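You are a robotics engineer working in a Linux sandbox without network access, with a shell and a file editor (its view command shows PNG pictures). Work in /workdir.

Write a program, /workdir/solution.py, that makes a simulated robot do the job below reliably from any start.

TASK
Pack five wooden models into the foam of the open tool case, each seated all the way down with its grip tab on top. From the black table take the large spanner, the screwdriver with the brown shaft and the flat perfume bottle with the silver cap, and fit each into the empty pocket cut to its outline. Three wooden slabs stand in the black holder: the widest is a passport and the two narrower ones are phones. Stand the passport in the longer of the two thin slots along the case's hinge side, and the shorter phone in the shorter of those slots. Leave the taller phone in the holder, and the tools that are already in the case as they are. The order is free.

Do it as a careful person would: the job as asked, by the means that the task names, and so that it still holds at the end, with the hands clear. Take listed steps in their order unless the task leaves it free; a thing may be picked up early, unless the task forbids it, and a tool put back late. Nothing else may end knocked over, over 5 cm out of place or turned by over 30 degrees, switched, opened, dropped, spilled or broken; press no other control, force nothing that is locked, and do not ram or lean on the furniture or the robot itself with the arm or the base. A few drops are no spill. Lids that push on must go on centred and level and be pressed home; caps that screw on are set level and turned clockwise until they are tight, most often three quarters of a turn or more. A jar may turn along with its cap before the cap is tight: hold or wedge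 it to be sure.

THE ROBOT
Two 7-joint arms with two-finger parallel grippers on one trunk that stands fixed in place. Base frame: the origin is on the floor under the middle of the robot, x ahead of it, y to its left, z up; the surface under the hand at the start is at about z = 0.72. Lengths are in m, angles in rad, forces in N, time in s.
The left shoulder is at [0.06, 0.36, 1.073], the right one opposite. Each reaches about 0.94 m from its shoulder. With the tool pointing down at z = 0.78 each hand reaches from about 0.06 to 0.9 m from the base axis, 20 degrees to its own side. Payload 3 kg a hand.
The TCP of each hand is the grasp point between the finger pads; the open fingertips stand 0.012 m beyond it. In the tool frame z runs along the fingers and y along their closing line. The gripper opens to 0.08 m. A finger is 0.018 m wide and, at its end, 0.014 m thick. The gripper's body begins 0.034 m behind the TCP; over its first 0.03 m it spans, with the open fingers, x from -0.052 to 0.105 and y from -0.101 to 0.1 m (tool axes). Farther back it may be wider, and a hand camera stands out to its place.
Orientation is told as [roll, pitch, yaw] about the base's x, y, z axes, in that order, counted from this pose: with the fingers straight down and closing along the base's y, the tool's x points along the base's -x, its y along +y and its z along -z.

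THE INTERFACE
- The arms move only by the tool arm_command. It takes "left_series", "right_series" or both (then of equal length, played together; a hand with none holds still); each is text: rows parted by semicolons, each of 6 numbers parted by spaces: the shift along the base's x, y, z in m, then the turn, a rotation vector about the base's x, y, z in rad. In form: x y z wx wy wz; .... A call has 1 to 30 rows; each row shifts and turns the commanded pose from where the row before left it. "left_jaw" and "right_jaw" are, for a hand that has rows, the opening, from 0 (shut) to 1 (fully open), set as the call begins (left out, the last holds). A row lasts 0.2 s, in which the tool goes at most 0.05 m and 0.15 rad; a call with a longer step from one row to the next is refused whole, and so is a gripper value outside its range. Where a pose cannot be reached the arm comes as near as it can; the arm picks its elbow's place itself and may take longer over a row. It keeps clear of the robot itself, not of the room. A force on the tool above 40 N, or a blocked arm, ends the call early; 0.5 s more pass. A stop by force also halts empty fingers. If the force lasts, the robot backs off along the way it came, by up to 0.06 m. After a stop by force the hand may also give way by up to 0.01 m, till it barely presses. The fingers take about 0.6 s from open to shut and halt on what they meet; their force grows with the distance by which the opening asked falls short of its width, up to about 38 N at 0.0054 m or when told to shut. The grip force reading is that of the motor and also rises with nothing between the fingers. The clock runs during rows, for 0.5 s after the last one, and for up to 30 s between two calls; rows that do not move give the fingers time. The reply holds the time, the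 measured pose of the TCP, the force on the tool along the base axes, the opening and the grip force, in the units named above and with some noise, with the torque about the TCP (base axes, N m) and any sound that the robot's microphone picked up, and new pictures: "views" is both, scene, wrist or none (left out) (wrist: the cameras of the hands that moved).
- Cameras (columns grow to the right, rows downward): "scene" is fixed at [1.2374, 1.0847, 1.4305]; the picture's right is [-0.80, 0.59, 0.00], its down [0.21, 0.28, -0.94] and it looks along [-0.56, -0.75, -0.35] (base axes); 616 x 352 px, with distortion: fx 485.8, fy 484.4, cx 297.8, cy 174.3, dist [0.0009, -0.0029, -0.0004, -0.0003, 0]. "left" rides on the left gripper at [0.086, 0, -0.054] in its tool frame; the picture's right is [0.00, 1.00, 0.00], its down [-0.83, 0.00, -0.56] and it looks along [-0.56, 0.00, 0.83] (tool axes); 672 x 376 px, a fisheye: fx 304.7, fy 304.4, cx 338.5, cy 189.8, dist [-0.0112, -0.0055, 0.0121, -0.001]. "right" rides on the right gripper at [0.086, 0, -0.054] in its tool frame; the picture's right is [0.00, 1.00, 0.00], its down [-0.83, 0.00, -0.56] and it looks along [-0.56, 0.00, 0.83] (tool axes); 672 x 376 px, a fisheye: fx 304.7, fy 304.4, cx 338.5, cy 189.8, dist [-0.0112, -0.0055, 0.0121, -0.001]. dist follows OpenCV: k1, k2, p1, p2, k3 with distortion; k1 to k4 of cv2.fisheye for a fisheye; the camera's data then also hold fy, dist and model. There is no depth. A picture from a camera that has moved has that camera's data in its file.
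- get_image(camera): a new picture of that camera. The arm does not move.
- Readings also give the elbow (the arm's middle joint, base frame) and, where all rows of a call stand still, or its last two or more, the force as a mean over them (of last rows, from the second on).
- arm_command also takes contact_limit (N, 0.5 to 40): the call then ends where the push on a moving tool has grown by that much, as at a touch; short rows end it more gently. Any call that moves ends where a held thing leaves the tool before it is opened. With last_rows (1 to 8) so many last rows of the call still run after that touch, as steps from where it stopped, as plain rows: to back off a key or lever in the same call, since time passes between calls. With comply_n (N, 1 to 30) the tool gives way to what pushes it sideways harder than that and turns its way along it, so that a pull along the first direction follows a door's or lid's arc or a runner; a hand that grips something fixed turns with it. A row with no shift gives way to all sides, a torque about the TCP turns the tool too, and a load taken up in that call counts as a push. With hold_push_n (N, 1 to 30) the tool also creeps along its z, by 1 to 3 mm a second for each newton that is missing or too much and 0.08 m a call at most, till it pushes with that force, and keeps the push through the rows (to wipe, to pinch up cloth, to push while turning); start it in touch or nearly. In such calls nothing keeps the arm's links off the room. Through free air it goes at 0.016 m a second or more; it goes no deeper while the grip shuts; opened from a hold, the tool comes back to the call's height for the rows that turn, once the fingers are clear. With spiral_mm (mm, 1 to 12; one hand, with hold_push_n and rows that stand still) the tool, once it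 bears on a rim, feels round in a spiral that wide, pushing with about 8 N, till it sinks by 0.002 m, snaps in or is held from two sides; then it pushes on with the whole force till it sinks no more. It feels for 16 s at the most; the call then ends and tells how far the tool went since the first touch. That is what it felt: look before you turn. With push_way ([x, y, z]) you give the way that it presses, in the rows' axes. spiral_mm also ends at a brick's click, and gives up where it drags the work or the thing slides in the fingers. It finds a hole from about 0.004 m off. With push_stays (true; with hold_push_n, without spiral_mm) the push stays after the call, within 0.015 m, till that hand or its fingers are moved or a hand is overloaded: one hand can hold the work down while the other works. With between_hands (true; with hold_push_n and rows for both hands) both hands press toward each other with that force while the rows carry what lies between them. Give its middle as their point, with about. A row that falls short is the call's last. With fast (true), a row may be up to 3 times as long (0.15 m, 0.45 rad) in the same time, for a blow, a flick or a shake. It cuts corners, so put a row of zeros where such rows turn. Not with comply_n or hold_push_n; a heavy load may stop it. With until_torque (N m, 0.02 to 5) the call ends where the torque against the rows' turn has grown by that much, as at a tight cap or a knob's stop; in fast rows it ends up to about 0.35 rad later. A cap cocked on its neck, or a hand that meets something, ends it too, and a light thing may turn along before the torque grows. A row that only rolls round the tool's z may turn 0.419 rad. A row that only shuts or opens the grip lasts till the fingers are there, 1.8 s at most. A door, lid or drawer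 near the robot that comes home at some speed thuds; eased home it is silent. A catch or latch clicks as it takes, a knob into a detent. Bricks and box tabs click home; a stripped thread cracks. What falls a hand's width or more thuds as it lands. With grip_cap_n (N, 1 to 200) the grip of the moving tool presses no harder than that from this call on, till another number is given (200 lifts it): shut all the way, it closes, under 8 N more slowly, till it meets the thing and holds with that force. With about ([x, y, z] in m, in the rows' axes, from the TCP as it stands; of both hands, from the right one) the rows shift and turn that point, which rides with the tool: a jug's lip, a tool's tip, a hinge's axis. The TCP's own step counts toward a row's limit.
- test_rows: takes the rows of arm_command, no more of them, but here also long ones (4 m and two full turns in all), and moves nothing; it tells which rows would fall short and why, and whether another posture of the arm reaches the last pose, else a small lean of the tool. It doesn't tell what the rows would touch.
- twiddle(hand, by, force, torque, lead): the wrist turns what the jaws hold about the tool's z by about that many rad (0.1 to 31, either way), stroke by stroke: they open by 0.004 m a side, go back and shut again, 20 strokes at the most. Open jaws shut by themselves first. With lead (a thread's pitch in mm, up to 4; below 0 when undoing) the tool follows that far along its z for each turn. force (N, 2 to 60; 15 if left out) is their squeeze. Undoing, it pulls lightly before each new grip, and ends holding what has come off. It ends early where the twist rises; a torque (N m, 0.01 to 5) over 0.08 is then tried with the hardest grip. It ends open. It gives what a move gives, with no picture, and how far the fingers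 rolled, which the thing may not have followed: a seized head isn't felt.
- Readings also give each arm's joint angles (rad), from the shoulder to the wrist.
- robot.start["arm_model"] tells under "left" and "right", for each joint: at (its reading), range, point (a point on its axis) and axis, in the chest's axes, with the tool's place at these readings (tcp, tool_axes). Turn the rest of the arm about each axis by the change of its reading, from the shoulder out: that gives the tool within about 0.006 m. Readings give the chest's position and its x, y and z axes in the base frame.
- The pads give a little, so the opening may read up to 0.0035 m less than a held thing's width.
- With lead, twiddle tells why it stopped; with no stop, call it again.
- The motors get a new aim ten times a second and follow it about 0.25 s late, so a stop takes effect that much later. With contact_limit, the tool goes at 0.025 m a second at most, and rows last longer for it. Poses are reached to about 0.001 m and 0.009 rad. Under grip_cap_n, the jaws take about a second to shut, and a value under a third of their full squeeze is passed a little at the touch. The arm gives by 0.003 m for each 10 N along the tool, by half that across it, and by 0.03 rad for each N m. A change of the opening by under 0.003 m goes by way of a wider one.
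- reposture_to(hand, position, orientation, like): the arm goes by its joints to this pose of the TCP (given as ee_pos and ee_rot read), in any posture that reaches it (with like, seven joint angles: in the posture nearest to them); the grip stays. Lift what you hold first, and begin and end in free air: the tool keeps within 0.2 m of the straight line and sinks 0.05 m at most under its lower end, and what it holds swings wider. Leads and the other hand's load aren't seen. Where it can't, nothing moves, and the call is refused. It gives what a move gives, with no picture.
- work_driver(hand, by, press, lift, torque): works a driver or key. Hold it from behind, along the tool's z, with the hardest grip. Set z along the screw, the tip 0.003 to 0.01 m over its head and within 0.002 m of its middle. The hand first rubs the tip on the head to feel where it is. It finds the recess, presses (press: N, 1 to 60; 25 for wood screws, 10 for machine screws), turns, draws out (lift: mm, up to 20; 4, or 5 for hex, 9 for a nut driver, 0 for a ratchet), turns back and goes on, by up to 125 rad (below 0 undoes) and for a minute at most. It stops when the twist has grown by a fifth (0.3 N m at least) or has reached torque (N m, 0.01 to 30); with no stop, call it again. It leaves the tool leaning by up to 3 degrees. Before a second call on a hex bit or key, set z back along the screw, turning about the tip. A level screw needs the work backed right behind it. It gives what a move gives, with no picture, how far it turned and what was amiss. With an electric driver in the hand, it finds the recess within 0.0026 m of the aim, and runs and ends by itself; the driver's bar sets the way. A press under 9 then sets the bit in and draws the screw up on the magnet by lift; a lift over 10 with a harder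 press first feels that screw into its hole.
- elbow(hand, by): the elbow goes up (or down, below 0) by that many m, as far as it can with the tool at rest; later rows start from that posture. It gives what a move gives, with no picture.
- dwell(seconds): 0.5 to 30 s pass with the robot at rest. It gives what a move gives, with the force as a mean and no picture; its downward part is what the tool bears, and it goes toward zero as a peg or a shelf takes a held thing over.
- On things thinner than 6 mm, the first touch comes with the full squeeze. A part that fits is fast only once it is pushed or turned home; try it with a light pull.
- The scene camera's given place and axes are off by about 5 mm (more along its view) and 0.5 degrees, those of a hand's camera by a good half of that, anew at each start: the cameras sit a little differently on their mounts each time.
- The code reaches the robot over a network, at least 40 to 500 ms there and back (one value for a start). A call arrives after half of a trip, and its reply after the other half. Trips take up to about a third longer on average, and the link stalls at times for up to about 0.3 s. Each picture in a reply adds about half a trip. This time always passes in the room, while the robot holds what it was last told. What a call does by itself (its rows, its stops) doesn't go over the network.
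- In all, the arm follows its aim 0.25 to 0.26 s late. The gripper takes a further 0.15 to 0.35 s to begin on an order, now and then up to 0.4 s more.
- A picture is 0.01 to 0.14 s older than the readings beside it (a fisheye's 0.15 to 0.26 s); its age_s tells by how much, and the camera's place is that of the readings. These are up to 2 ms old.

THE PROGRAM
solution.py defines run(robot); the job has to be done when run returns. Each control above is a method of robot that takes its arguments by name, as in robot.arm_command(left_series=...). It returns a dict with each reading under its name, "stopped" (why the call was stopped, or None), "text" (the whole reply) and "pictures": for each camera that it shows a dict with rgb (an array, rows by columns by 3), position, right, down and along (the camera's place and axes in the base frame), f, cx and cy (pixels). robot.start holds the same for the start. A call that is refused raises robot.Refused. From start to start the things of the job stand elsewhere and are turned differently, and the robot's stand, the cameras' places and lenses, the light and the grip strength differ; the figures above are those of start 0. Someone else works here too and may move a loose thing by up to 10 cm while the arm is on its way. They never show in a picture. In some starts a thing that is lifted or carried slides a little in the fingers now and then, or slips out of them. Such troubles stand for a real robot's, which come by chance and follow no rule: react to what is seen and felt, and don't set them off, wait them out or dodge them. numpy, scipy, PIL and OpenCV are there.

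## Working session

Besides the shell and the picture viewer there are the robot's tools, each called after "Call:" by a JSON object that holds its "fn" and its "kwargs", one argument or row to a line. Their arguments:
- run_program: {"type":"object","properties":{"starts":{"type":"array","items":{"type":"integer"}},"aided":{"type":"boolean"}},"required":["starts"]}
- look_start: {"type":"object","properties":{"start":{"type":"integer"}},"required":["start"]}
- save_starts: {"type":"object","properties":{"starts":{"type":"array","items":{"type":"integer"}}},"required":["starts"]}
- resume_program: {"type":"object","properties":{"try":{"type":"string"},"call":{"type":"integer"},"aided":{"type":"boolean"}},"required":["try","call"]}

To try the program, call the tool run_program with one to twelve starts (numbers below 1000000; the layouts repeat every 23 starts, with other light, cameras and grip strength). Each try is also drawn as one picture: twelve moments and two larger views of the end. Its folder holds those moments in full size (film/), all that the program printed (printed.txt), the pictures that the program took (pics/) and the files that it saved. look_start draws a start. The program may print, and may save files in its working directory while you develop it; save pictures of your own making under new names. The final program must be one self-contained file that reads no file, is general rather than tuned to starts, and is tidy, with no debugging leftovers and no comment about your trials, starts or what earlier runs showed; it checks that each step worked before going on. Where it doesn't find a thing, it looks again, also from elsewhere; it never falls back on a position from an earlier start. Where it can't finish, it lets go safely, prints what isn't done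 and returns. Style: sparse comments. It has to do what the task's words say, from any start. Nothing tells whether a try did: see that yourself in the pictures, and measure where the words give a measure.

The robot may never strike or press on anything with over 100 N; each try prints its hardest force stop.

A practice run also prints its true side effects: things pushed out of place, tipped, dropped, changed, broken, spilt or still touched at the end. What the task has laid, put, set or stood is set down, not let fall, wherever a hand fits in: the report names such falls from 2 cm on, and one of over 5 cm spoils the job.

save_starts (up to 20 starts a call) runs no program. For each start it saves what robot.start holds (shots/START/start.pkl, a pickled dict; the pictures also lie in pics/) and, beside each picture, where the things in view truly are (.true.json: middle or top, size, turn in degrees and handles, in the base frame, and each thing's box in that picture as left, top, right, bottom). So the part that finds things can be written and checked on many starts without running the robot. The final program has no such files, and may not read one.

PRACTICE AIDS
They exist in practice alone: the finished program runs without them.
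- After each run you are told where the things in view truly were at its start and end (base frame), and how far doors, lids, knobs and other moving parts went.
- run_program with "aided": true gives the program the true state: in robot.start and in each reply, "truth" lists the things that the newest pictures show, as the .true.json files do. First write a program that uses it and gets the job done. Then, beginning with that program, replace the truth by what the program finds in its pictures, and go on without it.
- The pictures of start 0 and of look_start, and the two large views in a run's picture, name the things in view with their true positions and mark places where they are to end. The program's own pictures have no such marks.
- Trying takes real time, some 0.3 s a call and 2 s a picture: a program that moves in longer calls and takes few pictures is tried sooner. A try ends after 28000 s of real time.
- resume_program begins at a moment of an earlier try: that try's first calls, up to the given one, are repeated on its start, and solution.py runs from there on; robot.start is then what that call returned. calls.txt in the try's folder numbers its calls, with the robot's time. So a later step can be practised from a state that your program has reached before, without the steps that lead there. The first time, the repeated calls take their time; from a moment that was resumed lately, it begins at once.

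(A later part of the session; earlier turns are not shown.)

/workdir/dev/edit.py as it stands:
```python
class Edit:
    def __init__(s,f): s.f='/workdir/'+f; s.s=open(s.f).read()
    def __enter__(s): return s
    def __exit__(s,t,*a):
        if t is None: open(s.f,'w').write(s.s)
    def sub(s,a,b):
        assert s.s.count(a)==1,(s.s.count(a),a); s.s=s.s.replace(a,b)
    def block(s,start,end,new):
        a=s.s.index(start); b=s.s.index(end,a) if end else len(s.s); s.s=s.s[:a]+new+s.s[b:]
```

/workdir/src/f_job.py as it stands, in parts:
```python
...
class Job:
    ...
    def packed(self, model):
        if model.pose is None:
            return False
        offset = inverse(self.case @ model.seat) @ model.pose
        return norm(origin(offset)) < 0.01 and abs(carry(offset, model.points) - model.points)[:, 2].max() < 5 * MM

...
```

```bash
cd /workdir && cat src/a_geometry.py src/b_models.py
```

```text
"""Packs the spanner, screwdriver, perfume bottle, passport and short phone into the foam of the tool case.

The hand cameras are calibrated on the foam, and every model is located by fitting its known outline to the
pictures. Grips and routes are chosen by simulating the arm among the things found.
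"""
import collections
import contextlib
import functools
import itertools

import cv2
import numpy as np
from scipy import ndimage
from scipy.spatial.transform import Rotation

MM = 1e-3
DEG = np.pi / 180
TABLE_Z = 0.72
X, Y, Z = np.eye(3)


# ---------------------------------------------------------------- geometry

def pose(position=(0, 0, 0), rotvec=(0, 0, 0)):
    position, rotvec = np.broadcast_arrays(np.asarray(position, float), np.asarray(rotvec, float))
    frame = np.zeros(position.shape[:-1] + (4, 4))
    frame[..., :3, :3] = Rotation.from_rotvec(np.array(rotvec).reshape(-1, 3)).as_matrix().reshape(frame.shape[:-2] + (3, 3))
    frame[..., :3, 3] = position
    frame[..., 3, 3] = 1
    return frame


def turn(axis, angle):
    return pose(rotvec=np.multiply.outer(angle, axis))


def inverse(frame):
    return np.linalg.inv(frame)


def carry(frame, points):
    return points @ np.swapaxes(frame[..., :3, :3], -1, -2) + frame[..., None, :3, 3]


def origin(frame):
    return frame[..., :3, 3]


def shifted(frame, offset):
    return pose(offset) @ frame


def rotvec(matrix):
    matrix = matrix[..., :3, :3]
    return Rotation.from_matrix(matrix.reshape(-1, 3, 3)).as_rotvec().reshape(matrix.shape[:-2] + (3,))


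def difference(start, end):
    """Shift and turn, in base axes, that lead from one pose to another."""
    spin = rotvec(end[..., :3, :3] @ np.swapaxes(start[..., :3, :3], -1, -2))
    return np.concatenate([origin(end) - origin(start), spin], -1)


def heading(frame):
    return np.arctan2(frame[..., 1, 0], frame[..., 0, 0])


def norm(vectors):
    return np.linalg.norm(vectors, axis=-1)


def unit(vectors):
    return vectors / (norm(vectors)[..., None] + 1e-12)


def dot(a, b):
    return (a * b).sum(-1)


def pierce(to_box, half, eye, rays):
    """Whether the rays (columns) from the eye pass through a box before they end."""
    pace = 1 / (to_box[..., :3, :3].astype(np.float32) @ rays + 1e-9)
    middle = -(to_box[..., :3, :] @ np.r_[eye, 1]).astype(np.float32)[..., None] * pace
    reach = half.astype(np.float32)[:, None] * abs(pace)
    return (middle - reach).max(-2).clip(0) < np.minimum((middle + reach).min(-2), 1)


class Boxes:
    """A set of oriented boxes."""

    def __init__(self, frames=(), halves=()):
        self.frames = np.reshape(frames, (-1, 4, 4))
        self.halves = np.reshape(halves, (-1, 3))

    @classmethod
    def spanning(cls, *spans):
        """Each span is x0, x1, y0, y1, z0, z1 in mm."""
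        spans = np.reshape(spans, (-1, 3, 2)) * MM
        return cls(pose(spans.mean(2)), np.ptp(spans, axis=2) / 2)

    def __add__(self, other):
        return Boxes(np.concatenate([self.frames, other.frames]), np.concatenate([self.halves, other.halves]))

    def at(self, frame):
        return Boxes(frame @ self.frames, self.halves)

    def grown(self, margin):
        return Boxes(self.frames, np.maximum(self.halves + margin, 0))

    def distance(self, points, cap=0.16):
        """Signed distance of each point to the nearest box, up to the cap."""
        flat = np.ascontiguousarray(points.reshape(-1, 3).T, np.float32)
        nearest = np.full(flat.shape[1], cap, np.float32)
        extents = (abs(self.frames[:, :3, :3]) @ self.halves[..., None])[..., 0] + cap
        near = ((origin(self.frames) + extents > flat.min(1)) & (origin(self.frames) - extents < flat.max(1))).all(1)
        for frame, half in zip(inverse(self.frames[near]).astype(np.float32), self.halves[near].astype(np.float32)):
            excess = abs(frame[:3, :3] @ flat + frame[:3, 3:]) - half[:, None]
            inside = np.minimum(excess.max(0), 0)
            nearest = np.minimum(nearest, np.sqrt(np.square(np.maximum(excess, 0)).sum(0)) + inside)
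        return nearest.reshape(points.shape[:-1])

    def hide(self, eye, points):
        """Whether a box lies between the eye and each point."""
        rays = np.ascontiguousarray((points - eye).reshape(-1, 3).T, np.float32)
        hidden = np.zeros(rays.shape[1], bool)
        if hidden.size and len(self.halves):
            to_box = inverse(self.frames)
            corners = np.array([(0, 0, 0), *itertools.product(*zip(rays.min(1), rays.max(1)))])
            hull = carry(to_box, eye + corners).astype(np.float32)
            near = ((hull.min(1) < self.halves) & (hull.max(1) > -self.halves)).all(1)
            for frame, half in zip(to_box[near], self.halves[near]):
                hidden |= pierce(frame, half, eye, rays)
        return hidden.reshape(points.shape[:-1])

    def skin(self, spacing):
        """Points that cover the faces of the boxes."""
        points = []
        for frame, half in zip(self.frames, self.halves):
            grid = np.array(list(itertools.product(*(np.linspace(-1, 1, int(2 * h / spacing) + 2) for h in half))))
            points.append(carry(frame, grid[abs(grid).max(1) == 1] * half))
        return np.concatenate(points)


def arc(x, y, radius, start=0, end=352.5):
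    angles = np.linspace(start, end, int(abs(end - start) / 7.5 * min(1, (radius / 30) ** 0.5)) + 2) * DEG
    return np.c_[x + radius * np.cos(angles), y + radius * np.sin(angles)]


def rounded(x0, x1, y0, y1, radius=0.0):
    if not radius:
        return np.array([(x1, y1), (x0, y1), (x0, y0), (x1, y0)], float)
    centres = rounded(x0 + radius, x1 - radius, y0 + radius, y1 - radius)
    return np.concatenate([arc(x, y, radius, 90 * k, 90 * k + 90) for k, (x, y) in enumerate(centres)])


def mirrored(half):
    """Completes an outline, given for y > 0 from +x to -x, by its mirror image."""
    half = np.vstack(half)
    return np.concatenate([half, (half * (1, -1))[half[:, 1] > 1e-6][::-1]])


def walk(outline, spacing):
    """Evenly spread points of a closed outline, with the direction at each."""
    sides = np.roll(outline, -1, 0) - outline
    reached = np.r_[0, np.cumsum(norm(sides))]
    count = round(reached[-1] / spacing)
    places = (np.arange(count) + 0.5) * reached[-1] / count
    side = np.searchsorted(reached, places) - 1
    directions = unit(sides)[side]
    return outline[side] + directions * (places - reached[side])[:, None], directions


WOOD, GROOVE, METAL = range(3)


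def prism(outline, z0, z1, frame=np.eye(4), taper=1.0, kind=WOOD, spacing=2.5, ends=(0, 1)):
    """Edge samples of an extruded outline (mm, anticlockwise).

    Each row holds the point, the edge's direction, the normals of the two faces that meet there, and the kind.
    """
    rows = []

    def add(xy, share, direction, first, second):
        xy, share = np.asarray(xy), np.broadcast_to(share, len(xy))
        points = np.c_[xy * (1 + (taper - 1) * share)[:, None], z0 + (z1 - z0) * share] * MM
        vectors = [np.broadcast_to(v, points.shape) @ frame[:3, :3].T for v in (direction, first, second)]
        rows.append(np.c_[carry(frame, points), *vectors, np.full(len(points), kind)])

    points, directions = walk(outline, spacing)
    directions = np.c_[directions, np.zeros(len(points))]
    for end in ends:
        add(points, end, directions, (2 * end - 1) * Z, np.cross(directions, Z))
    sides = np.c_[unit(np.roll(outline, -1, 0) - outline), np.zeros(len(outline))]
    count = max(8, round((z1 - z0) / spacing))
    for corner, before, after in zip(outline, np.roll(sides, 1, 0), sides):
        if z1 - z0 > 4 and np.cross(before, after)[2] > 0:
            add(np.tile(corner, (count, 1)), (np.arange(count) + 0.5) / count, Z, np.cross(before, Z), np.cross(after, Z))
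    return np.concatenate(rows)


# ---------------------------------------------------------------- the things (mm)

ALONG_X = pose(rotvec=(0, np.pi / 2, 0))
UPRIGHT = pose(rotvec=(np.pi / 2, 0, 0))
FOAM_Z = TABLE_Z + 208 * MM
HOLDER_FLOOR_Z = TABLE_Z + 24 * MM
HOLDER_HEIGHT = 79 * MM


def placed(x, y, z, yaw=0.0):
    return pose(np.multiply((x, y, z), MM), Z * yaw * DEG)


def spanner_outline(ring, ring_radius, jaw, jaw_radius, shaft, gap, apex, flank):
    def angle(side, radius):
        return np.arcsin(side / radius) / DEG

    return mirrored([(apex, 0), (flank, gap), arc(jaw, 0, jaw_radius, angle(gap, jaw_radius), 180 - angle(shaft, jaw_radius)),
                     arc(ring, 0, ring_radius, angle(shaft, ring_radius), 180)])


class Foam:
    """The outlines of the pockets. The case's frame lies in the middle of the foam's top, with the hinge toward -y."""

    def __init__(self):
        def groove(outline, frame=np.eye(4)):
            return prism(outline, 0, 0, frame, kind=GROOVE, ends=(1,), spacing=3)

        bottle = groove(rounded(-255.9, -155.6, -100.6, -32, 9.1))
        cap = groove(rounded(-228.9, -182.6, -129.6, -90, 10.2))
        handle = groove(rounded(-151.4, 0, -131.9, -107, 8.7))
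        mirror = groove(rounded(-32.3, 114.2, -174.5, -64.1, 22.8))
        self.solid = Boxes()
        self.edges = np.concatenate([
            groove(spanner_outline(-98.5, 35.7, 99.6, 37.1, 19, 10.2, 89.1, 96), placed(-124.4, 58.4, 0, 0.63)),
            groove(mirrored([(111.4, 11.7), (-4.3, 17.4), (-4.3, 26.2), (-111.3, 26.2)]), placed(-137, 131.3, 0, 180)),
            groove(np.array([(-207.1, -29), (-77.3, -29), (-77.3, 15.1), (-108.1, 15.1), (-108.1, 32.2), (-176.1, 32.2),
                             (-176.1, 15.1), (-207.1, 15.1)])),
            bottle[(bottle[:, 1] > -0.095) | (abs(bottle[:, 0] + 0.2065) > 0.0285)],
            cap[cap[:, 1] < -0.108],
            handle[handle[:, 0] < -0.038],
            mirror[(mirror[:, 0] > -0.025) | (abs(mirror[:, 1] + 0.12) > 0.018)],
            groove(rounded(-128.9, -88.1, -101.9, -37.4, 8.2)),
            groove(rounded(-247.3, -149.2, -160.8, -142.2)),
            groove(rounded(-131.1, -52.8, -159.2, -142.6)),
            groove(rounded(32.6, 101.2, -57.9, 10.6, 21.4))])


def bar(start, end, half):
    start, end = np.multiply(start, MM), np.multiply(end, MM)
    along = unit(end - start)
    frame = pose((start + end) / 2, unit(np.cross(Z, along)) * np.arccos(along[2]))
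    return Boxes(frame, (half * MM, half * MM, norm(end - start) / 2))


FOAM = Foam()
CASE = (Boxes.spanning((-342, 342, -258, 244, -163, 0), (-342, -327, -258, 244, 0, 13), (-342, 342, 229, 244, 0, 13),
                       (-342, 342, -262, -243, 0, 13), (-215, 215, 244, 264, -90, 10), (20, 342, -200, 190, 0, 25),
                       (-352, -290, 192, 254, -209, -100), (-352, -290, -268, -206, -209, -100))
        + Boxes.spanning((-346, 346, -140, 0, 0, 510)).at(placed(0, -262, 13) @ turn(X, 4 * DEG))
        + bar((-324, -45, 0), (-324, -298, 197), 10))
GLASS = Boxes.spanning((-400, 420, 925, 945, -209, 305), (-400, 420, -415, -395, -209, 305))
TABLE_TOP = Boxes.spanning((-650, 420, -390, 930, -300, 100))
TABLE = Boxes(pose((0, 0, TABLE_Z - 0.5)), (3, 3, 0.5))
HOLDER_SLOT = Boxes.spanning((-60, 60, -25, 25, 0, HOLDER_HEIGHT / MM + 2))
TRUNK = Boxes.spanning((-130, 10, -70, 70, 600, 1800), (-60, 145, 275, 445, 600, 1150), (-60, 145, -445, -275, 600, 1150))


class Model:
    """A wooden model: x runs along its grip tab, and z up from its underside.

    `rolls` are the angles about x at which it can lie. Each of the `pinches` is a closing line, the width along it,
    and the places where the fingers can close.
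    """

    def __init__(self, name, edges, body, tab, rolls, pinches, seat=None, inset=1):
        self.name, self.seat = name, seat
        self.tab = np.reshape(tab, (3, 2)) * MM
        self.height = self.tab[2, 1]
        self.slab = self.height > 0.1
        self.edges = np.concatenate([*edges, prism(rounded(*tab[:4]), *tab[4:], ends=(1,), spacing=1.5)])
        self.bulk = Boxes.spanning(*body, tab)
        self.solid = Boxes.spanning(*body).grown(np.multiply((inset, inset, 1), -MM)) + Boxes.spanning(tab).grown(-MM)
        self.points = self.bulk.skin(14 * MM)
        self.middle = (self.points.min(0) + self.points.max(0)) / 2
        self.rests = turn(X, np.multiply(rolls, DEG)) @ pose(-self.middle)
        self.rests[:, 2, 3] -= carry(self.rests, self.points)[..., 2].min(1)
        knob = [(np.mean(tab[:2]), np.mean(tab[2:4]), tab[5] - 6)]
        self.pinches = [*pinches, (X, tab[1] - tab[0], knob), (Y, tab[3] - tab[2], knob)]
        self.pose = None
        self.leads = []
        self.failures = []
        self.rechecked = False

    def flips(self, frame):
        """The pose with the body turned over about each of its axes."""
        return frame @ self.bulk.frames[0] @ turn(np.pi * np.eye(3), 1) @ inverse(self.bulk.frames[0])

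    def lookalikes(self, frame):
        """Poses that a fit may take for this one: shifted lengthwise, or with the two ends of the body swapped."""
        return [frame @ placed(along, 0, 0) for along in (10, -10, 20, -20)] + [self.flips(frame)[2]] * (not self.slab)


def spanner():
    hexagon = np.array([(15.8 * np.cos(a) - 98.5, 15.8 * np.sin(a)) for a in np.arange(6) * -60 * DEG])
    edges = [prism(spanner_outline(-98.5, 32, 100.7, 33.6, 15.2, 13.8, 85.5, 94.6), 0, 15), prism(hexagon, 0, 15, ends=(1,))]
    plan = [(-83, 86, -15, 15), (-129, -114, -12, 12), (-122, -75, 13, 23), (-122, -75, -23, -13), (-110, -87, 13, 31),
            (-110, -87, -31, -13), (76, 126, 14, 23), (76, 126, -23, -14), (88, 113, 14, 32), (88, 113, -32, -14)]
    pinches = [(Y, 30.4, [(x, 0, 7.5) for x in (-55, -25, 25, 55)]), (Y, 64, [(-98.5, 0, 7.5)]), (Y, 67, [(100.7, 0, 7.5)]),
               (Z, 15, [(-50, 0, 7.5), (50, 0, 7.5), *itertools.product((-98.5, 100), (-23, 23), [7.5])])]
    return Model('large spanner', edges, [(*p, 0, 15) for p in plan], (-28.2, 28.2, -3.3, 3.3, 15, 37),
                 (0, 90, -90, 143, -143), pinches, placed(-124.4, 58.9, -16, 0.63))


def screwdriver():
    def notch(x, y, outward):
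        return arc(x + 0.6 * np.cos(outward * DEG), y + 0.6 * np.sin(outward * DEG), 3, outward - 101.5, outward - 258.5)

    front, back, side = -7.6, -108.6, 20.4
    handle = mirrored([notch(front, 0, 0)[4:], notch(front, 12.4, 0), (front, side),
                       *(notch(x, side, 90) for x in np.linspace(-14.7, -101.5, 10)),
                       (back, side), notch(back, 12.4, 180), notch(back, 0, 180)[:4]])
    edges = [prism(handle, 31.3, 31.3, ends=(1,), spacing=2), prism(handle, 0, 0, ends=(0,), spacing=3),
             prism(rounded(back, front, -side, side), 0, 31.3, ends=()), prism(rounded(84, 108.4, -7.5, 7.5), 14, 17, ends=(1,)),
             prism(arc(0, 0, 14.1), -5, 76, placed(0, 0, 15.9) @ ALONG_X, taper=0.657, ends=())]
    body = [(back, front, -side, side, 0, 31.3), (-8, 36, -10, 10, 6, 26), (36, 82, -8, 8, 8, 24), (82, 108.4, -7.5, 7.5, 12, 17)]
    pinches = [(Y, 2 * side, [(x, 0, 18) for x in (-95, -58, -22)]), (Z, 31.3, [(-101, 0, 15.6), (-20, 0, 15.6)])]
    return Model('screwdriver', edges, body, (-88, -37, -3.3, 3.3, 31.3, 53), (0, 90, -90), pinches,
                 placed(-137, 131.3, -30, 180), inset=3)


def bottle():
    axis = placed(0, 0, 11) @ ALONG_X
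    edges = [prism(rounded(-41.5, 19.8, -46.8, 46.8, 5.3), 0, 22), prism(arc(0, 0, 10.1), 19.8, 24.9, axis, ends=(1,)),
             prism(arc(0, 0, 11.5), 26, 44.5, axis, kind=METAL, ends=(1,))]
    body = [(-41.5, 19.8, -46.8, 46.8, 0, 22), (19.8, 44.5, -8.5, 8.5, 2.5, 19.5)]
    shoulders = [(-10.85, -32, 11), (-10.85, 32, 11)]
    return Model('perfume bottle', edges, body, (-33.9, 15.3, -1.4, 5.2, 22, 47.2), (0, 90, -90, 149, -151),
                 [(X, 61.3, shoulders), (Z, 22, shoulders)], placed(-205.8, -77.1, -24, -90))


def slab(name, width, thickness, top, radius, tab, height, seat=None):
    w, t = width / 2, thickness / 2
    edges = [prism(rounded(-w, w, 0, top, radius), -t, t, UPRIGHT)]
    body = [(radius - w, w - radius, -t, t, 0, top), (-w, w, -t, t, radius, top - radius)]
    levels = (16, top / 2, top - 16)
    pinches = [(Y, thickness, list(itertools.product((12 - w, 0, w - 12), [0], levels)))]
    pinches += [(X, width, [(0, 0, z) for z in levels])] if width < 75 else []
    return Model(name, edges, body, (-tab / 2, tab / 2, -3.3, 3.3, top, height), (90, -90), pinches, seat)


def gripper_boxes(opening):
    gap = opening / 2 / MM
    finger = np.array([(-9, 9, gap, gap + 15, -7, 12), (-10, 10, gap + 5, gap + 21, -16, -5), (-11, 11, gap + 9, gap + 27, -36, -14)])
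    other = finger[:, [0, 1, 3, 2, 4, 5]] * (1, 1, -1, -1, 1, 1)
    return Boxes.spanning(*finger, *other, (-24, 24, -101, 101, -50, -34), (-32, 32, -102, 102, -100, -45))


FITTINGS = Boxes.spanning((66, 110, -18, 18, -88, -42), (32, 70, -14, 14, -100, -62), (-52, -32, -15, 15, -75, -38),
                          (-44, 44, -95, 95, -145, -100))
```

```bash
cd /workdir && cat src/c_vision.py
```

```text
# ---------------------------------------------------------------- seeing

LENS_AXES = np.array([(0, 1, 0), (-0.8272, 0, -0.5619), (-0.5619, 0, 0.8272)]).T
LENS_PLACE = np.array([0.086, 0, -0.054])


class Camera:
    """What is learnt about a hand camera: how it sits on its mount, and its colour cast."""

    def __init__(self):
        self.mount = pose(LENS_PLACE @ LENS_AXES)
        self.green_gain = self.blue_gain = 1.0


class View:
    """A picture from a hand camera."""

    def __init__(self, picture, tool, opening, camera):
        self.picture, self.tool, self.camera = picture, tool, camera
        left, _, right = np.linalg.svd(np.stack([picture[k] for k in ('right', 'down', 'along')], 1))
        self.base = pose(origin(tool))
        self.base[:3, :3] = left @ right
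        self.gripper = gripper_boxes(opening + 3 * MM).at(tool).grown(2 * MM)
        self.rgb = cv2.GaussianBlur(np.asarray(picture['rgb'], np.float32), (0, 0), 0.6)
        self.grey = self.rgb.mean(2)
        red, green, blue = np.moveaxis(self.rgb, 2, 0)
        self.wood = np.maximum(red - camera.blue_gain * blue, -3)
        brown = np.where(self.grey < 170, np.minimum(self.wood, 4 * (red - camera.green_gain * green)), self.wood)
        self.wooden = np.maximum(np.clip((brown - 6) / 8, 0, 1), np.clip((self.grey - 190) / 40, 0, 0.7))

    @property
    def frame(self):
        return self.base @ self.camera.mount

    def project(self, points):
        frame, lens = self.frame, self.picture
        local = (points - origin(frame)) @ frame[:3, :3]
        radius = np.hypot(local[..., 0], local[..., 1]) + 1e-12
        angle = np.minimum(np.arctan2(radius, local[..., 2]), 1.4)
        scale = angle * np.polyval([*lens['dist'][3::-1], 1], angle ** 2) / radius
        return local[..., :2] * scale[..., None] * (lens['f'], lens['fy']) + (lens['cx'], lens['cy'])

    def shows(self, points, screens=Boxes()):
        pixels = self.project(points)
        size = np.array(self.grey.shape[::-1])
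        inside = ((pixels > 4) & (pixels < size - 5)).all(-1) & (norm(pixels - size / 2) < 0.48 * size[0])
        inside[inside] = ~(self.gripper + screens).hide(origin(self.frame), points[inside])
        return inside

    def sample(self, image, points):
        return lookup(image, self.project(points))


def lookup(image, pixels):
    grid = np.ascontiguousarray(pixels, np.float32)
    if grid.ndim == 2:
        return lookup(image, grid[None])[0]
    if not grid.size:
        return np.zeros(grid.shape[:2] + image.shape[2:])
    return cv2.remap(image, grid, None, cv2.INTER_LINEAR, borderMode=cv2.BORDER_REPLICATE)


def expected_edges(view, shape, frame, screens, reach):
    """The edge samples that should show: their index, place, direction, darker side and whether they are contours."""
    eye = origin(view.frame)
    points = carry(frame, shape.edges[:, :3])
    along, first, second = (shape.edges[:, k:k + 3] @ frame[:3, :3].T for k in (3, 6, 9))
    kind = shape.edges[:, 12]
    sight = unit(eye - points)
    facing_first, facing_second = dot(first, sight), dot(second, sight)
    body = shape.solid.at(frame)
    contour = ((facing_first > 0) != (facing_second > 0)) & (kind != GROOVE)
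    contour[contour] = ~body.hide(eye, points[contour] - 0.1 * sight[contour])
    rise = first[:, 2] - second[:, 2]
    lit = np.where(rise > 0, facing_first, facing_second) > 0.1
    lit &= (abs(rise) > 0.5) & (np.maximum(first[:, 2], second[:, 2]) > 0.4)
    crease = lit & (facing_first > 0) & (facing_second > 0) & (kind == WOOD)
    darker = np.where(crease[:, None], -np.where(rise[:, None] > 0, first, second), first + second)
    darker[kind == GROOVE] = -second[kind == GROOVE]
    keep = (contour | crease | (kind == GROOVE)) & (abs(dot(along, sight)) < 0.99)
    keep[keep] = view.shows(points[keep], screens + body)
    faint, bright = keep & ~lit, keep & crease
    if faint.any() and bright.any():
        gaps = norm(view.project(points[faint])[:, None] - view.project(points[bright]))
        keep[faint] = gaps.min(1) > reach + 2
    return np.flatnonzero(keep), points[keep], along[keep], darker[keep], contour[keep]


def measure_edges(view, shape, frame, screens, reach):
    """Searches across each expected edge; gives its index, offset and strength, and how the offset moves."""
    index, points, along, darker, contour = expected_edges(view, shape, frame, screens, reach)
    pixels = view.project(points)
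    motion = np.stack([view.project(points + 1e-5 * axis) - pixels for axis in (X, Y, Z)], -1) / 1e-5
    tangent = unit(np.einsum('nij,nj->ni', motion, along))
    normal = tangent[:, ::-1] * (1, -1)
    gradient = np.einsum('ni,nij->nj', normal, motion)
    side = np.where(dot(gradient, darker) < 0, -1, 1)[:, None]
    normal, gradient = normal * side, gradient * side

    offsets = np.arange(-reach - 2.5, reach + 2.6, 0.5)
    line = pixels[:, None] + offsets[:, None] * normal[:, None]
    grey, wood = (sum(lookup(image, line + k * tangent[:, None]) for k in (-1, 0, 1)) / 3 for image in (view.grey, view.wood))
    drop, fading = (grey[:, 2:-6] - grey[:, 6:-2]) / 2, (wood[:, :-8] - wood[:, 8:]) / 4
    outline = (abs(drop) + fading) * np.clip(fading / 1.5, 0, 1)
    drop = np.where(contour[:, None], np.where(shape.edges[index, 12, None] == METAL, abs(drop), outline), drop)
    before, middle, after = drop[:, :-2], drop[:, 1:-1], drop[:, 2:]
    offsets = offsets[5:-5]
    peaks = np.where((middle >= before) & (middle > after), np.maximum(middle, 0), 0)
    best = np.arange(len(index)), (np.sqrt(peaks) * np.exp(-0.7 * (offsets / reach) ** 2)).argmax(1)
    bend = np.maximum(2 * middle[best] - before[best] - after[best], 1e-6)
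    found = offsets[best[1]] + 0.25 * np.clip((after[best] - before[best]) / bend, -1, 1)
    return index, found, peaks[best], points, gradient


def twist_rows(pivot, points, gradient):
    local, pull = carry(inverse(pivot), points), gradient @ pivot[:3, :3]
    return np.c_[pull, np.cross(local, pull)]


class Fit:
    """Pose of a shape fitted to the edges in some views.

    The shape may move from its first guess along and about the pivot's axes, by about `slack` (mm and degrees).
    With `calibrate`, the mount of the views' camera is fitted too.
    """

    MOUNT_SLACK = np.r_[4 * MM, 4 * MM, 6 * MM, np.full(3, 0.4 * DEG)]
    NOISE = 1.0

    def __init__(self, views, shape, guess, slack, pivot=None, screens=Boxes(), reaches=(8, 5, 3, 2, 2), calibrate=False):
        pivot = shifted(np.eye(4), origin(guess)) if pivot is None else pivot
        slack = np.r_[np.multiply(slack, [MM] * 3 + [DEG] * 3), self.MOUNT_SLACK if calibrate else np.full(6, 1e-9), 0.3]
        state = np.zeros(13)
        mount = views[0].camera.mount
        self.pose, self.match, self.count = guess, 0.0, 0
        for reach in reaches:
            rows, found, strength = [], [], []
            for view in views:
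                _, offset, power, points, gradient = measure_edges(view, shape, self.pose, screens, reach)
                rows.append(np.c_[twist_rows(pivot, points, gradient), -twist_rows(view.frame, points, gradient), np.ones(len(points))])
                found.append(offset)
                strength.append(power)
            rows, found, strength = np.concatenate(rows), np.concatenate(found) - state[12], np.concatenate(strength)
            if len(found) < 12:
                self.match = 0.0
                return
            trust = np.clip((strength - 1.0) / 4, 0, 1)
            step = np.zeros(13)
            for scale in np.geomspace(reach / 2, max(reach / 6, 0.4), 6):
                weight = trust / (1 + ((found - rows @ step) / scale) ** 2) / self.NOISE ** 2
                information = rows.T @ (rows * weight[:, None]) + np.diag(slack ** -2.0)
                step = np.linalg.solve(information, rows.T @ (weight * found) - state / slack ** 2)
            state += step
            self.pose = pivot @ pose(state[:3], state[3:6]) @ inverse(pivot) @ guess
            if calibrate:
                views[0].camera.mount = mount @ pose(state[6:9], state[9:12])
            self.misses = found - rows @ step
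            self.count = len(found)
            self.match = float(np.mean((abs(self.misses) < 1.0) & (strength > 1.5)))

    @property
    def score(self):
        return self.match * min(1, self.count / 100)


def best_fit(fits, enough):
    """Goes through the fits until one matches well enough; a later one must be clearly better to be preferred."""
    best = None
    for fit in fits:
        if best is None or fit.match > best.match + 0.07 and fit.count > best.count / 2:
            best = fit
        if best.match > enough:
            break
    return best


CELL = 4 * MM


def search(field, points, weights, region, yaws, count):
    """The level poses in a region (x0, x1, y0, y1) at which the weighted points gather most of the field."""
    xs, ys = np.arange(*region[:2], CELL), np.arange(*region[2:], CELL)
    half = int(norm(points[:, :2]).max() / CELL) + 2
    scores = np.zeros((len(yaws), len(xs), len(ys)), np.float32)
    for z in np.unique(points[:, 2]):
        layer = field(np.stack(np.broadcast_arrays(xs[:, None], ys, z), -1)).astype(np.float32)
        level = points[:, 2] == z
        for score, yaw in zip(scores, yaws):
            cells = np.round(carry(turn(Z, yaw), points[level])[:, :2] / CELL).astype(int) + half
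            kernel = np.zeros((2 * half + 1,) * 2, np.float32)
            np.add.at(kernel, tuple(cells.T), weights[level])
            score += cv2.filter2D(layer, -1, kernel, borderType=cv2.BORDER_CONSTANT)
    found = []
    for _ in range(count):
        k, i, j = np.unravel_index(scores.argmax(), scores.shape)
        found.append((scores[k, i, j], pose((xs[i], ys[j], 0), Z * yaws[k])))
        scores[np.cos(yaws - yaws[k]) > 0.85, max(i - 4, 0):i + 5, max(j - 4, 0):j + 5] = -1
    return found


def find_case(views):
    """The rough pose of the case, from the pattern of its dark pockets, or None."""
    def relief(points):
        total, seen = 0, 0
        for view in views:
            shade, shows = np.log(view.sample(view.grey, points) + 10), view.shows(points)
            total = total + shows * np.clip((shade - cv2.GaussianBlur(shade, (0, 0), 3)) / 0.08, -1, 1)
            seen = seen + shows
        return total / np.maximum(seen, 1)

    rims, outward = FOAM.edges[:, :3] + FOAM_Z * Z, FOAM.edges[:, 9:12] * 5 * MM
    points = np.concatenate([rims + outward, rims - outward]).round(6)
    weights = np.repeat([1, -1], len(rims)) / (2 * len(rims))
    (score, frame), = search(relief, points, weights, (0.35, 1.3, -0.7, 0.7), np.arange(-30, 31, 2) * DEG, 1)
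    return shifted(frame, FOAM_Z * Z) if score > 0.25 else None


def woodiness(views, screens, points):
    """1 where every view that shows the point sees wood, and 0 where one does not; glare may be wood."""
    shown = np.array([view.shows(points, screens) for view in views])
    least = np.where(shown, [view.sample(view.wooden, points) for view in views], 1).min(0)
    return np.where(shown.any(0), least, 0.15)


def candidates(model, field, region, rest):
    """Rough poses at which the model, lying as `rest` puts it at the origin, would explain the wood that is seen."""
    bulk = model.bulk.at(rest)
    heights = carry(rest, model.points)[:, 2]
    low, high = heights.min(), heights.max()
    levels = [high - 0.045, high - 0.01] if high - low > 0.06 else [low + 0.25 * (high - low), high - 0.008]
    span = np.arange(-0.15, 0.15, CELL / 2)
    points = np.stack(np.meshgrid(span, span, [*levels, high + 0.012]), -1).reshape(-1, 3)
    gap = bulk.distance(points)
    inside, around = gap < MM, (gap > 5 * MM) & (gap < 15 * MM)
    weights = inside / inside.sum() - 0.8 * around / around.sum()
    yaws = np.arange(0, 180 if model.slab and rest[2, 2] > 0.9 else 360, 6) * DEG
    found = search(field, points[weights != 0], weights[weights != 0], region, yaws, 5)
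    return [frame @ rest for score, frame in found if score > 0.2]


def stray_wood(views, screens, things, furniture, region, height):
    """The middles of the largest lumps of wood over a region that two views see and the known things do not explain."""
    step = 6 * MM
    spans = np.arange(*region[:2], step), np.arange(*region[2:], step), height + np.arange(step / 2, 0.17, step)
    grid = np.stack(np.meshgrid(*spans), -1).swapaxes(0, 2)
    wood = np.array([woodiness(views, screens, layer) > 0.8 for layer in grid])
    if wood.any():
        points, eyes = grid[wood], [origin(view.frame) for view in views]
        witnesses = sum(view.shows(points, screens) & ~things.hide(eye, 2 * points - eye) for view, eye in zip(views, eyes))
        wood[wood] = (witnesses > 1) & (furniture.distance(points) > step / 4)
    labels, _ = ndimage.label(wood)
    sizes = np.bincount(labels[wood], minlength=1)
    return [grid[labels == label].mean(0) for label in np.argsort(-sizes)[:3] if sizes[label] > 60]


def silhouette_poses(model, views, things, solid, middle):
    """Poses, in any attitude, at which the model would cover the wood that is seen round a place."""
    random, sights = np.random.default_rng(0), []
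    for view in views:
        eye = origin(view.frame)
        track = eye + unit(middle + random.normal(0, 0.06, (700, 1, 3)) - eye) * np.arange(0.1, 0.7, 4 * MM)[:, None]
        ends = track[np.arange(len(track)), np.minimum((solid.distance(track) > 0).cumprod(1).sum(1), track.shape[1] - 1)]
        wood = view.sample(view.wooden, ends)
        keep = view.shows(ends, things) & (abs(wood - 0.6) > 0.2)
        sights.append((eye, (ends[keep] - eye).T.astype(np.float32), wood[keep] > 0.5))
    wood = np.concatenate([sight[2] for sight in sights])

    def overlap(frames):
        covered = False
        for box, half in zip(model.bulk.frames, model.bulk.halves):
            to_box = inverse(frames @ pose(-model.middle) @ box)
            covered = covered | np.hstack([pierce(to_box, half, eye, rays) for eye, rays, _ in sights])
        return (covered & wood).sum(1) / ((covered | wood).sum(1) + 1)

    frames = pose(middle, Rotation.random(600, random).as_rotvec())
    for count, scale in zip(np.geomspace(40, 6, 14).astype(int), np.geomspace(1, 0.08, 14)):
        frames = frames[np.argsort(-overlap(frames))[:count]]
        moves = random.normal(0, scale, (2, 24, 1, 3)) * random.uniform(0, 1, (2, 24, 1, 1)) * (np.arange(24) > 0)[:, None, None]
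        trials = frames @ pose(0.025 * moves[0], 0.5 * moves[1])
        frames = trials[np.array([overlap(row) for row in trials]).argmax(0), np.arange(count)]
    return frames @ pose(-model.middle)
```

```bash
cd /workdir && cat src/d_arm.py
```

```text
# ---------------------------------------------------------------- planning

DOWN = turn(Y, np.pi)
WIDE = 0.08
TRAVEL_MARGIN = 18 * MM


def facing(yaw, tilt):
    """Tool orientation; at yaw 0 the camera is nearest the robot, and a positive tilt points the fingers away from it."""
    return turn(Z, yaw) @ turn(Y, -np.asarray(tilt, float)) @ DOWN


def spread(poses, step, angle):
    """Poses at even steps along straight lines through the given ones, without the first."""
    poses = np.asarray(poses)
    legs = difference(poses[:-1], poses[1:])
    reached = np.r_[0, np.cumsum(np.maximum(norm(legs[:, :3]) / step, norm(legs[:, 3:]) / angle) + 1e-9)]
    places = np.linspace(0, reached[-1], int(reached[-1] * 0.999) + 2)[1:]
    leg = np.clip(np.searchsorted(reached, places) - 1, 0, len(legs) - 1)
    part = legs[leg] * ((places - reached[leg]) / np.diff(reached)[leg])[:, None]
    result = pose(rotvec=part[:, 3:]) @ poses[leg]
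    result[:, :3, 3] = origin(poses[leg]) + part[:, :3]
    return result


def sweep(start, end, positions, shares, long_way):
    """Poses that turn from start to end about the vertical, the short or the long way round."""
    yaw = (heading(end[..., 1:]) - heading(start[..., 1:]) + np.pi) % (2 * np.pi) - np.pi
    lean = rotvec(turn(Z, -yaw) @ end @ inverse(start))
    yaw = yaw - np.where(yaw > 0, 2, -2) * np.pi * long_way
    poses = turn(Z, shares * yaw[..., None]) @ pose(rotvec=shares[..., None] * lean[..., None, :]) @ start
    poses[..., :3, 3] = positions
    return poses


@functools.cache
def hand_points(opening, fine):
    gripper = gripper_boxes(opening)
    fingers = Boxes(gripper.frames[:6], gripper.halves[:6])
    body = Boxes(gripper.frames[6:], gripper.halves[6:]) + FITTINGS
    return fingers.skin(8 * MM if fine else 30 * MM), body.skin(14 * MM if fine else 32 * MM)


def hand_room(tools, opening, obstacles, fine=True, margin=0.0):
    """The room to spare round the hand. In fine work the fingers need little of it."""
    fingers, body = (obstacles.distance(carry(tools, points)).min(-1) for points in hand_points(round(opening, 3), fine))
    return np.minimum((fingers - 2 * MM - margin) * (8 if fine else 1), body - 6 * MM)


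class Kinematics:
    """One arm as its controller moves it: along straight lines, with the least joint motion."""

    def __init__(self, model, chest):
        self.rest = np.array(model['at'])
        self.low, self.high = np.transpose(model['range'])
        self.low[3] = 0.6
        self.axes = unit(np.array(model['axis']) @ chest[:3, :3].T)
        self.points = carry(chest, np.array(model['point']))
        self.twists = np.zeros((7, 4, 4))
        self.twists[:, :3, :3] = np.cross(np.eye(3), self.axes[:, None])
        self.twists[:, :3, 3] = np.cross(self.points, self.axes)
        self.home = pose(model['tcp'])
        self.home[:3, :3] = Rotation.from_matrix(np.transpose(model['tool_axes'])).as_matrix()
        self.home = chest @ self.home
        shoulder, upper, elbow, wrist, flange = self.points[[1, 2, 3, 5, 6]]
        forearm = self.axes[4] * np.sign(self.axes[4] @ (wrist - elbow))
        side, back = self.axes[5], -self.home[:3, 2]
        balls = [(2, shoulder + s * (upper - shoulder), 0.075) for s in (0.45, 0.75)]
        balls += [(2, elbow + s * self.axes[3], 0.075) for s in (-0.045, 0.045)]
        balls += [(4, wrist - s * forearm, 0.064) for s in (0.38, 0.33, 0.28, 0.23)]
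        balls += [(4, wrist - s * forearm + t * side, r) for s, t, r in
                  ((0.18, 0.04, 0.056), (0.13, 0.075, 0.042), (0.095, 0.085, 0.04), (0.055, 0.09, 0.042), (0, 0.08, 0.055))]
        balls += [(5, wrist + s * side, 0.055) for s in (0, 0.04)]
        balls += [(5, flange + s * back, 0.05) for s in (0.06, 0.09, 0.12, 0.148)]
        self.ball_links, self.balls, self.radii = (np.array(column) for column in zip(*balls))

    def links(self, joints):
        angles = (joints - self.rest)[..., None, None]
        steps = np.eye(4) + np.sin(angles) * self.twists + (1 - np.cos(angles)) * (self.twists @ self.twists)
        return np.stack(list(itertools.accumulate(np.moveaxis(steps, -3, 0), np.matmul)), -3)

    def ball_places(self, joints):
        return carry(self.links(joints)[..., self.ball_links, :, :], self.balls[:, None])[..., 0, :]

    def boxes(self, joints):
        links = Boxes(pose(self.ball_places(joints)), np.outer(self.radii, (1, 1, 1)))
        return links + Boxes.spanning((-52, 110, -102, 102, -145, 12)).at(self.links(joints)[6] @ self.home)

    def room(self, joints, obstacles):
        return (obstacles.distance(self.ball_places(joints)) - self.radii - 6 * MM).min(-1)

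    def follow(self, joints, ways, upright=False):
        """The joints along each way (ways by steps), and how far they stay from their limits."""
        joints = np.broadcast_to(joints, (len(ways), 7))
        free = np.arange(7) != 2 if upright else np.ones(7)
        trace, misses = [], []
        for goals in np.moveaxis(ways, 1, 0):
            joints = joints * free
            for _ in range(3):
                links = self.links(joints)
                tool = links[:, 6] @ self.home
                axes = (links[..., :3, :3] @ self.axes[..., None])[..., 0] * free[:, None]
                levers = origin(tool)[:, None] - carry(links, self.points[:, None])[..., 0, :]
                jacobian = np.concatenate([np.cross(axes, levers), axes], -1)
                error = difference(tool, goals)
                gram = np.swapaxes(jacobian, 1, 2) @ jacobian + 1e-4 * np.eye(6)
                step = (jacobian @ np.linalg.solve(gram, error[..., None]))[..., 0]
                joints = joints + step / np.maximum(1, abs(step).max(1, keepdims=True) / 0.4)
            trace.append(joints)
            misses.append(norm(error))
        trace = np.stack(trace, 1)
        play = np.minimum(trace - self.low, (self.high - trace) * (1, 1, 1, 2, 1, 1, 1)).min(-1)
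        return trace, np.where(np.stack(misses, 1) < 0.02, play, -1)

    def posture(self, tools):
        """The joints that reach each pose with the elbow up, and their play."""
        shares = np.linspace(0, 1, 9)[1:]
        both = np.concatenate([tools, tools])
        positions = origin(self.home) + shares[:, None] * (origin(both) - origin(self.home))[:, None]
        ways = sweep(self.home, both, positions, shares, np.arange(len(both)) >= len(tools))
        trace, play = self.follow(self.rest, ways, upright=True)
        best = play[:, -1].reshape(2, -1).argmax(0) * len(tools) + np.arange(len(tools))
        return trace[best, -1], play[best, -1]

    def line(self, joints, poses, opening, obstacles, play=0.03, margin=0.0):
        """The joints at the end of straight moves through these poses, if the arm and the hand can make them."""
        way = spread(poses, 0.01, 0.05)
        (trace,), (plays,) = self.follow(joints, way[None])
        room = np.minimum(self.room(trace, obstacles), hand_room(way, opening, obstacles + TRUNK, margin=margin))
        if plays.min() > play and room.min() > margin:
            return trace[-1]

    def route(self, joints, start, end, opening, obstacles, load=np.zeros((0, 3)), play=0.1, tries=3):
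        """A clear way through the air and the joints at its end, or None. The load's points are in the tool's frame."""
        a, b = origin(start), origin(end)
        random = np.random.default_rng(0)
        for attempt in range(tries):
            if attempt:
                count = 60
                middle = (a + b) / 2 + random.normal(0, 0.12, (count, 3)) - 0.05 * X
                middle[:, 2] = max(a[2], b[2]) + random.uniform(-0.03, 0.2, count)
                rise, share = random.uniform(-0.3, 1.3, (2, count, 1)).clip(0, 1), random.uniform(-0.3, 1.3, count).clip(0, 1)
            else:
                height, rise = np.array(list(itertools.product((0, 0.04, 0.09, 0.15), (0, 0.6, 1)))).T
                middle = np.c_[np.tile((a + b)[:2] / 2, (len(height), 1)), max(a[2], b[2]) + height]
                middle[0] = (a + b) / 2
                rise, share = np.array([rise, rise])[..., None], np.full(len(height), 0.5)
            ends = [p + Z * r * np.maximum(middle[:, 2:] - p[2], 0) for p, r in zip((a, b), rise)]
            places = np.stack(np.broadcast_arrays(a, ends[0], middle, ends[1], b), 1)
            knots = np.dstack([places, np.stack(np.broadcast_arrays(0, 0, share, 1, 1), 1)])
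            knots, long_way = np.concatenate([knots, knots]), np.arange(2 * len(knots)) >= len(knots)
            angle = norm(difference(start, end)[3:])
            legs = np.diff(knots, axis=1)
            legs[..., 3] *= 0.15 * np.where(long_way, 2 * np.pi - angle, angle)[:, None]
            reached = np.cumsum(np.c_[np.zeros(len(knots)), norm(legs) + 1e-9], 1)
            dense = np.array([[np.interp(np.linspace(0, r[-1], 41), r, column) for column in k.T] for r, k in zip(reached, knots)])
            ways = sweep(start, end, np.swapaxes(dense[:, :3], 1, 2), dense[:, 3], long_way)
            trace, plays = self.follow(joints, ways)
            able = np.flatnonzero((plays.min(1) > np.minimum(play, plays[:, 0] - 0.02)) & (plays[:, -1] > play))
            if not len(able):
                continue
            ways, trace, length = ways[able], trace[able], reached[able, -1]
            room = np.minimum(self.room(trace, obstacles), hand_room(ways, opening, obstacles + TRUNK, fine=False))
            if len(load):
                room = np.minimum(room, (obstacles + TRUNK).distance(carry(ways, load)).min(-1))
            gone = np.linspace(0, 1, 41) * length[:, None]
            needed = np.minimum(room[:, :1] + 0.15 * gone, room[:, -1:].clip(4 * MM) + 0.15 * gone[:, ::-1]) - 3 * MM
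            cost = length + 3 * (0.05 - room[:, 4:-4].min(1)).clip(0) + 0.1 * abs(trace[:, -1, 2])
            cost[(room < np.minimum(needed, TRAVEL_MARGIN)).any(1)] = np.inf
            if cost.min() < np.inf:
                return ways[cost.argmin()], trace[cost.argmin(), -1]


def tab_grips(model):
    """Grips from above on the tab: across it or by its ends, with the hand leaning about the closing line."""
    length, thickness, height = np.ptp(model.tab, axis=1)
    for quarter, tilt, slide, shallow in itertools.product(range(4), np.arange(-45, 46, 5) * DEG, (0, -1, 1), (0, 1)):
        by_ends, depth = quarter % 2, height - (4 + 4 * shallow) * MM
        if not (by_ends and slide):
            hold = facing(quarter * np.pi / 2, tilt)
            middle = np.r_[model.tab[:2].mean(1) + (slide * (length / 2 - 12 * MM), 0), model.height - depth / 2]
            rise = 12 * MM * np.cos(tilt) + 9 * MM * abs(np.sin(tilt)) - depth / 2
            hold[:3, 3] = middle + hold[:3, 2] * rise / hold[2, 2]
            yield hold, length if by_ends else thickness, 1.5 * by_ends + 0.5 * abs(slide) + 0.6 * shallow


def other_grips(model):
    """Grips from all sides, for a model that lies awkwardly; the fingers reach as deep as a surface under it allows."""
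    for line, width, places in model.pinches:
        for place, sign, angle in itertools.product(np.multiply(places, MM), (1, -1), np.arange(0, 360, 10) * DEG):
            hold = pose(place)
            ahead = turn(line, angle)[:3, :3] @ np.roll(line, 1)
            hold[:3, :3] = np.transpose([np.cross(sign * line, ahead), sign * line, ahead])
            tools = model.rests @ hold
            tools = tools[tools[:, 2, 2] < -0.3]
            short = (2.5 * MM + 9 * MM * abs(tools[:, 2, 0]) - origin(tools)[:, 2]) / -tools[:, 2, 2] + 12 * MM
            for back in np.unique(np.ceil(np.r_[0, short[short < 18 * MM].clip(0)] / MM)):
                yield hold @ placed(0, 0, -back), width * MM, 2.5 + back / 8 + norm(np.cross(place - model.middle, line)) / 0.05


class Grips:
    """Ways to hold a model, as poses of the tool in its frame."""

    def __init__(self, rows):
        self.holds, self.widths, self.costs = (np.array(column) for column in zip(*rows))
        self.openings = np.minimum(self.widths + np.where(self.widths > 0.02, 16, 24) * MM, WIDE).round(3)

    def strain(self, arms, frame, rise, obstacles, among=True):
        """By arm and grip, how awkward it is to hold the model at this pose and to lift it; infinite if impossible."""
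        tools = frame @ self.holds
        among = np.broadcast_to(among, (len(arms), len(tools))) & (tools[:, 2, 2] < 0.05)
        spare, cost = np.zeros(len(tools)), np.full(among.shape, np.inf)
        for opening in np.unique(self.openings[among.any(0)]):
            chosen = among.any(0) & (self.openings == opening)
            spare[chosen] = hand_room(tools[chosen], opening, obstacles + TRUNK)
        for arm, row, chosen in zip(arms, cost, among & (spare > 0)):
            if chosen.any():
                joints, play = arm.kinematics.posture(tools[chosen])
                lifted, lifted_play = arm.kinematics.follow(joints, shifted(tools[chosen], rise * Z)[:, None].repeat(2, 1))
                play = np.minimum(play, lifted_play[:, -1])
                room = np.minimum(arm.kinematics.room(np.stack([joints, lifted[:, -1]]), obstacles).min(0), spare[chosen])
                tight = 2 * (1 - room / 0.016).clip(0) ** 2 + 2 * (1 - play / 0.45).clip(0) + 3 * (1 + tools[chosen, 2, 2])
                row[chosen] = np.where((room > 0) & (play > 0.12), tight, np.inf)
        return cost
```

```bash
cd /workdir && python - <<'EOF'
import sys; sys.path.insert(0,'dev')
from edit import Edit
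with Edit('src/f_job.py') as e:
    e.sub("""        if model.pose is None:
            return False
        offset = inverse""","""        if model.pose is None or model.seat is None:
            return False
        offset = inverse""")
EOF
export OMP_NUM_THREADS=1
(timeout 500 python dev/mock.py 0 0.006 1 > /tmp/m1.txt 2>&1 &) ; timeout 500 python dev/mock.py 4 0.006 2 > /tmp/m2.txt 2>&1; sleep 20; cat /tmp/m1.txt | cut -c1-150 | tail -40; echo; cat /tmp/m2.txt | cut -c1-150 | tail -40
```

```text
PLAN e bottle right w7 yaw 180 tilt 20 at [-11.   2.  -3.] -> seat t66 cpu3
PLAN passport right w7 yaw 0 tilt 5 at [ 0.  0. -5.] -> seat t103 cpu4
  SETBACK the passport left the fingers
PLAN rt phone left w41 yaw 270 tilt -20 at [ 0.  2. -2.] -> STAGE (-505.0 -36.0 -184.0 | 0.00 0.00 90.00) t150 cpu24
PLAN rt phone right w7 yaw 0 tilt 10 at [ 1.  0. -3.] -> seat t188 cpu5
PLAN ewdriver left w7 yaw 0 tilt 35 at [-58.   0.  -3.] -> seat t229 cpu3
PLAN  spanner left w7 yaw 180 tilt 20 at [-2.  0. -4.] -> seat t268 cpu3
END [0, 0.006, 1] [1, 1, 1, 1, 1] calls 108 clock 318 slips 1 hits 0 cpu 78

PLAN e bottle right w7 yaw 180 tilt 20 at [-11.   2.  -3.] -> seat t68 cpu3
PLAN passport right w7 yaw 0 tilt 20 at [ 2.  0. -3.] -> seat t104 cpu4
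PLAN rt phone left w41 yaw 270 tilt -20 at [ 0.  2. -2.] -> STAGE (-505.0 -36.0 -184.0 | 0.00 0.00 90.00) t137 cpu12
PLAN rt phone right w7 yaw 0 tilt 20 at [ 2.  0. -2.] -> seat t175 cpu4
   dropped short phone (-575.7 6.7 -203.3 | 90.00 0.00 -20.50)
  SETBACK left the tool
PLAN rt phone NONE t214 cpu18
PLAN ewdriver right w7 yaw 0 tilt 10 at [-62.   0.  -4.] -> seat t214 cpu3
PLAN  spanner right w56 yaw 90 tilt -10 at [-0. -1. -5.] -> seat t245 cpu6
PLAN rt phone NONE t281 cpu17
PLAN rt phone NONE t283 cpu16
PLAN rt phone NONE t285 cpu17
Not done: the short phone is not packed (no grip serves to move the short phone).
END [4, 0.006, 2] [1, 1, 0, 1, 1] calls 104 clock 290 slips 1 hits 0 cpu 133
```

```bash
cd /workdir && cat dev/t18.py; cat dev/lib.py; cat dev/dg.sh
```

```text
from lib import *
class R: pass
for run in sys.argv[1:]:
    cams,cases,V,F=loadrun(run)
    r=R(); r.start=start(0); j=Job(r); j.case=cases['left']
    views=F[0][1]
    x,y,_=origin(j.case); t=time.time()
    j.recognise(views,(x - 0.78, x - 0.05, y - 0.45, y + 0.95), TABLE_Z); print(len(views),time.time()-t)
    for m in j.models: print('=>',m.name,show(m.pose) if m.pose is not None else None, m.pose is not None and round(j.at_rest(m,views,m.pose).match,2))
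import glob,pickle,json,time,sys
for f in sorted(glob.glob('/workdir/src/*.py')): exec(compile(open(f).read(),f,'exec'))
np.set_printoptions(suppress=True,linewidth=170,precision=2)
sys.path.insert(0,'/workdir/dev')
from vis0 import stack,save,truth,offset
def toolpose(r,h):
    T=pose(r[h+'_ee_pos']); T[:3,:3]=Rotation.from_euler('xyz',r[h+'_ee_rot']).as_matrix()@np.diag([-1.,1,-1]); return T
def loadviews(run):
    cams={h:Camera() for h in('left','right')}; out=[]
    for r in pickle.load(open(run+'/log.pkl','rb')):
        for h in r['pictures']:
            if h!='scene':
                v=View(r['pictures'][h],toolpose(r,h),r[h+'_width'],cams[h]); v.h=h; out.append(v)
    return cams,out
def draw(v,shape,T,k=2,screens=Boxes(),reach=2,im=None):
    if im is None: im=cv2.resize(v.picture['rgb'],None,fx=k,fy=k,interpolation=cv2.INTER_CUBIC)
    i,f,s,p,g=measure_edges(v,shape,T,screens,reach)
    for u,a,b in zip((v.project(p)+.5)*k-.5,f,s):
        cv2.circle(im,tuple(np.round(u*8).astype(int)),6,(0,255,0) if abs(a)<1 and b>1.5 else (255,0,0),-1,cv2.LINE_AA,3)
    return im
def start(s): return pickle.load(open(f'/workdir/shots/{s}/start.pkl','rb'))
def show(T): return '(%.1f %.1f %.1f | %.2f %.2f %.2f)'%(*origin(T)*1e3,*Rotation.from_matrix(T[:3,:3]).as_euler('xyz')/DEG)
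def models():
    class R: pass
    r=R(); r.start=start(0); return {m.name:m for m in Job(r).models}
def loadrun(run):
    import re
    run=glob.glob(f'/workdir/runs/{run}*')[0]
    L=pickle.load(open(run+'/log.pkl','rb')); F=pickle.load(open(run+'/fits.pkl','rb'))
    cams={h:Camera() for h in('left','right')}; cases={}
    for l in open(run+('/log.txt' if glob.glob(run+'/log.txt') else '/printed.txt')):
        m=re.match(r'CAL (\w+) \((.*)\|(.*)\) \[(.*)\] \[(.*)\] (.*)',l)
        if m:
            v=[np.array(x.split(),float) for x in m.groups()[1:]]; c=cams[m[1]]; c.mount=c.mount@pose(v[2]*MM,v[3]*MM); c.blue_gain=v[4][0]; c.green_gain=v[4][1] if len(v[4])>1 else 1.06; cases[m[1]]=pose(v[0]*MM,v[1]*DEG)
    V={}
    for k,r in enumerate(L):
        for h in r['pictures']:
            if h!='scene': v=V[k,h]=View(r['pictures'][h],toolpose(r,h),r[h+'_width'],cams[h]); v.h=h; v.call=r.get('call',0); v.reply=r
    return cams,cases,V,[(n,[V[i] for i in ids],g,p) for n,ids,g,p in F]
def crop(v,shape,T,k=2,w=500,h=376,**o):
    im=np.pad(draw(v,shape,T,k,**o),((h,h),(w,w),(0,0))); p=v.project(carry(T,shape.edges[:,:3])); p=p[v.shows(carry(T,shape.edges[:,:3]))]
    u=((p.min(0)+p.max(0))/2*k).astype(int)+(w,h); im=np.ascontiguousarray(im[u[1]-h//2:u[1]+h//2,u[0]-w//2:u[0]+w//2]); cv2.putText(im,str(getattr(v,'call','')),(4,16),0,.6,(255,255,0)); return im
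python /workdir/dev/digest.py "$@" | grep -vE '^ F1[89]/6v' | sed 's/the large spanner/SP/g; s/the short phone/PH/g; s/the passport/PP/g; s/the screwdriver/SD/g; s/the perfume bottle/BO/g; s/does not go down into its place/NOTDOWN/g; s/is not where it was/GONE/g; s/cannot be carried in this grip/NOCARRY/g; s/![0-9]* left the tool//g; s/ thud//g; s/  */ /g' | cut -c1-${W:-170} | awk -v N=${N:-22} '/^==/{n=0} {if(n++<N)print}'
```

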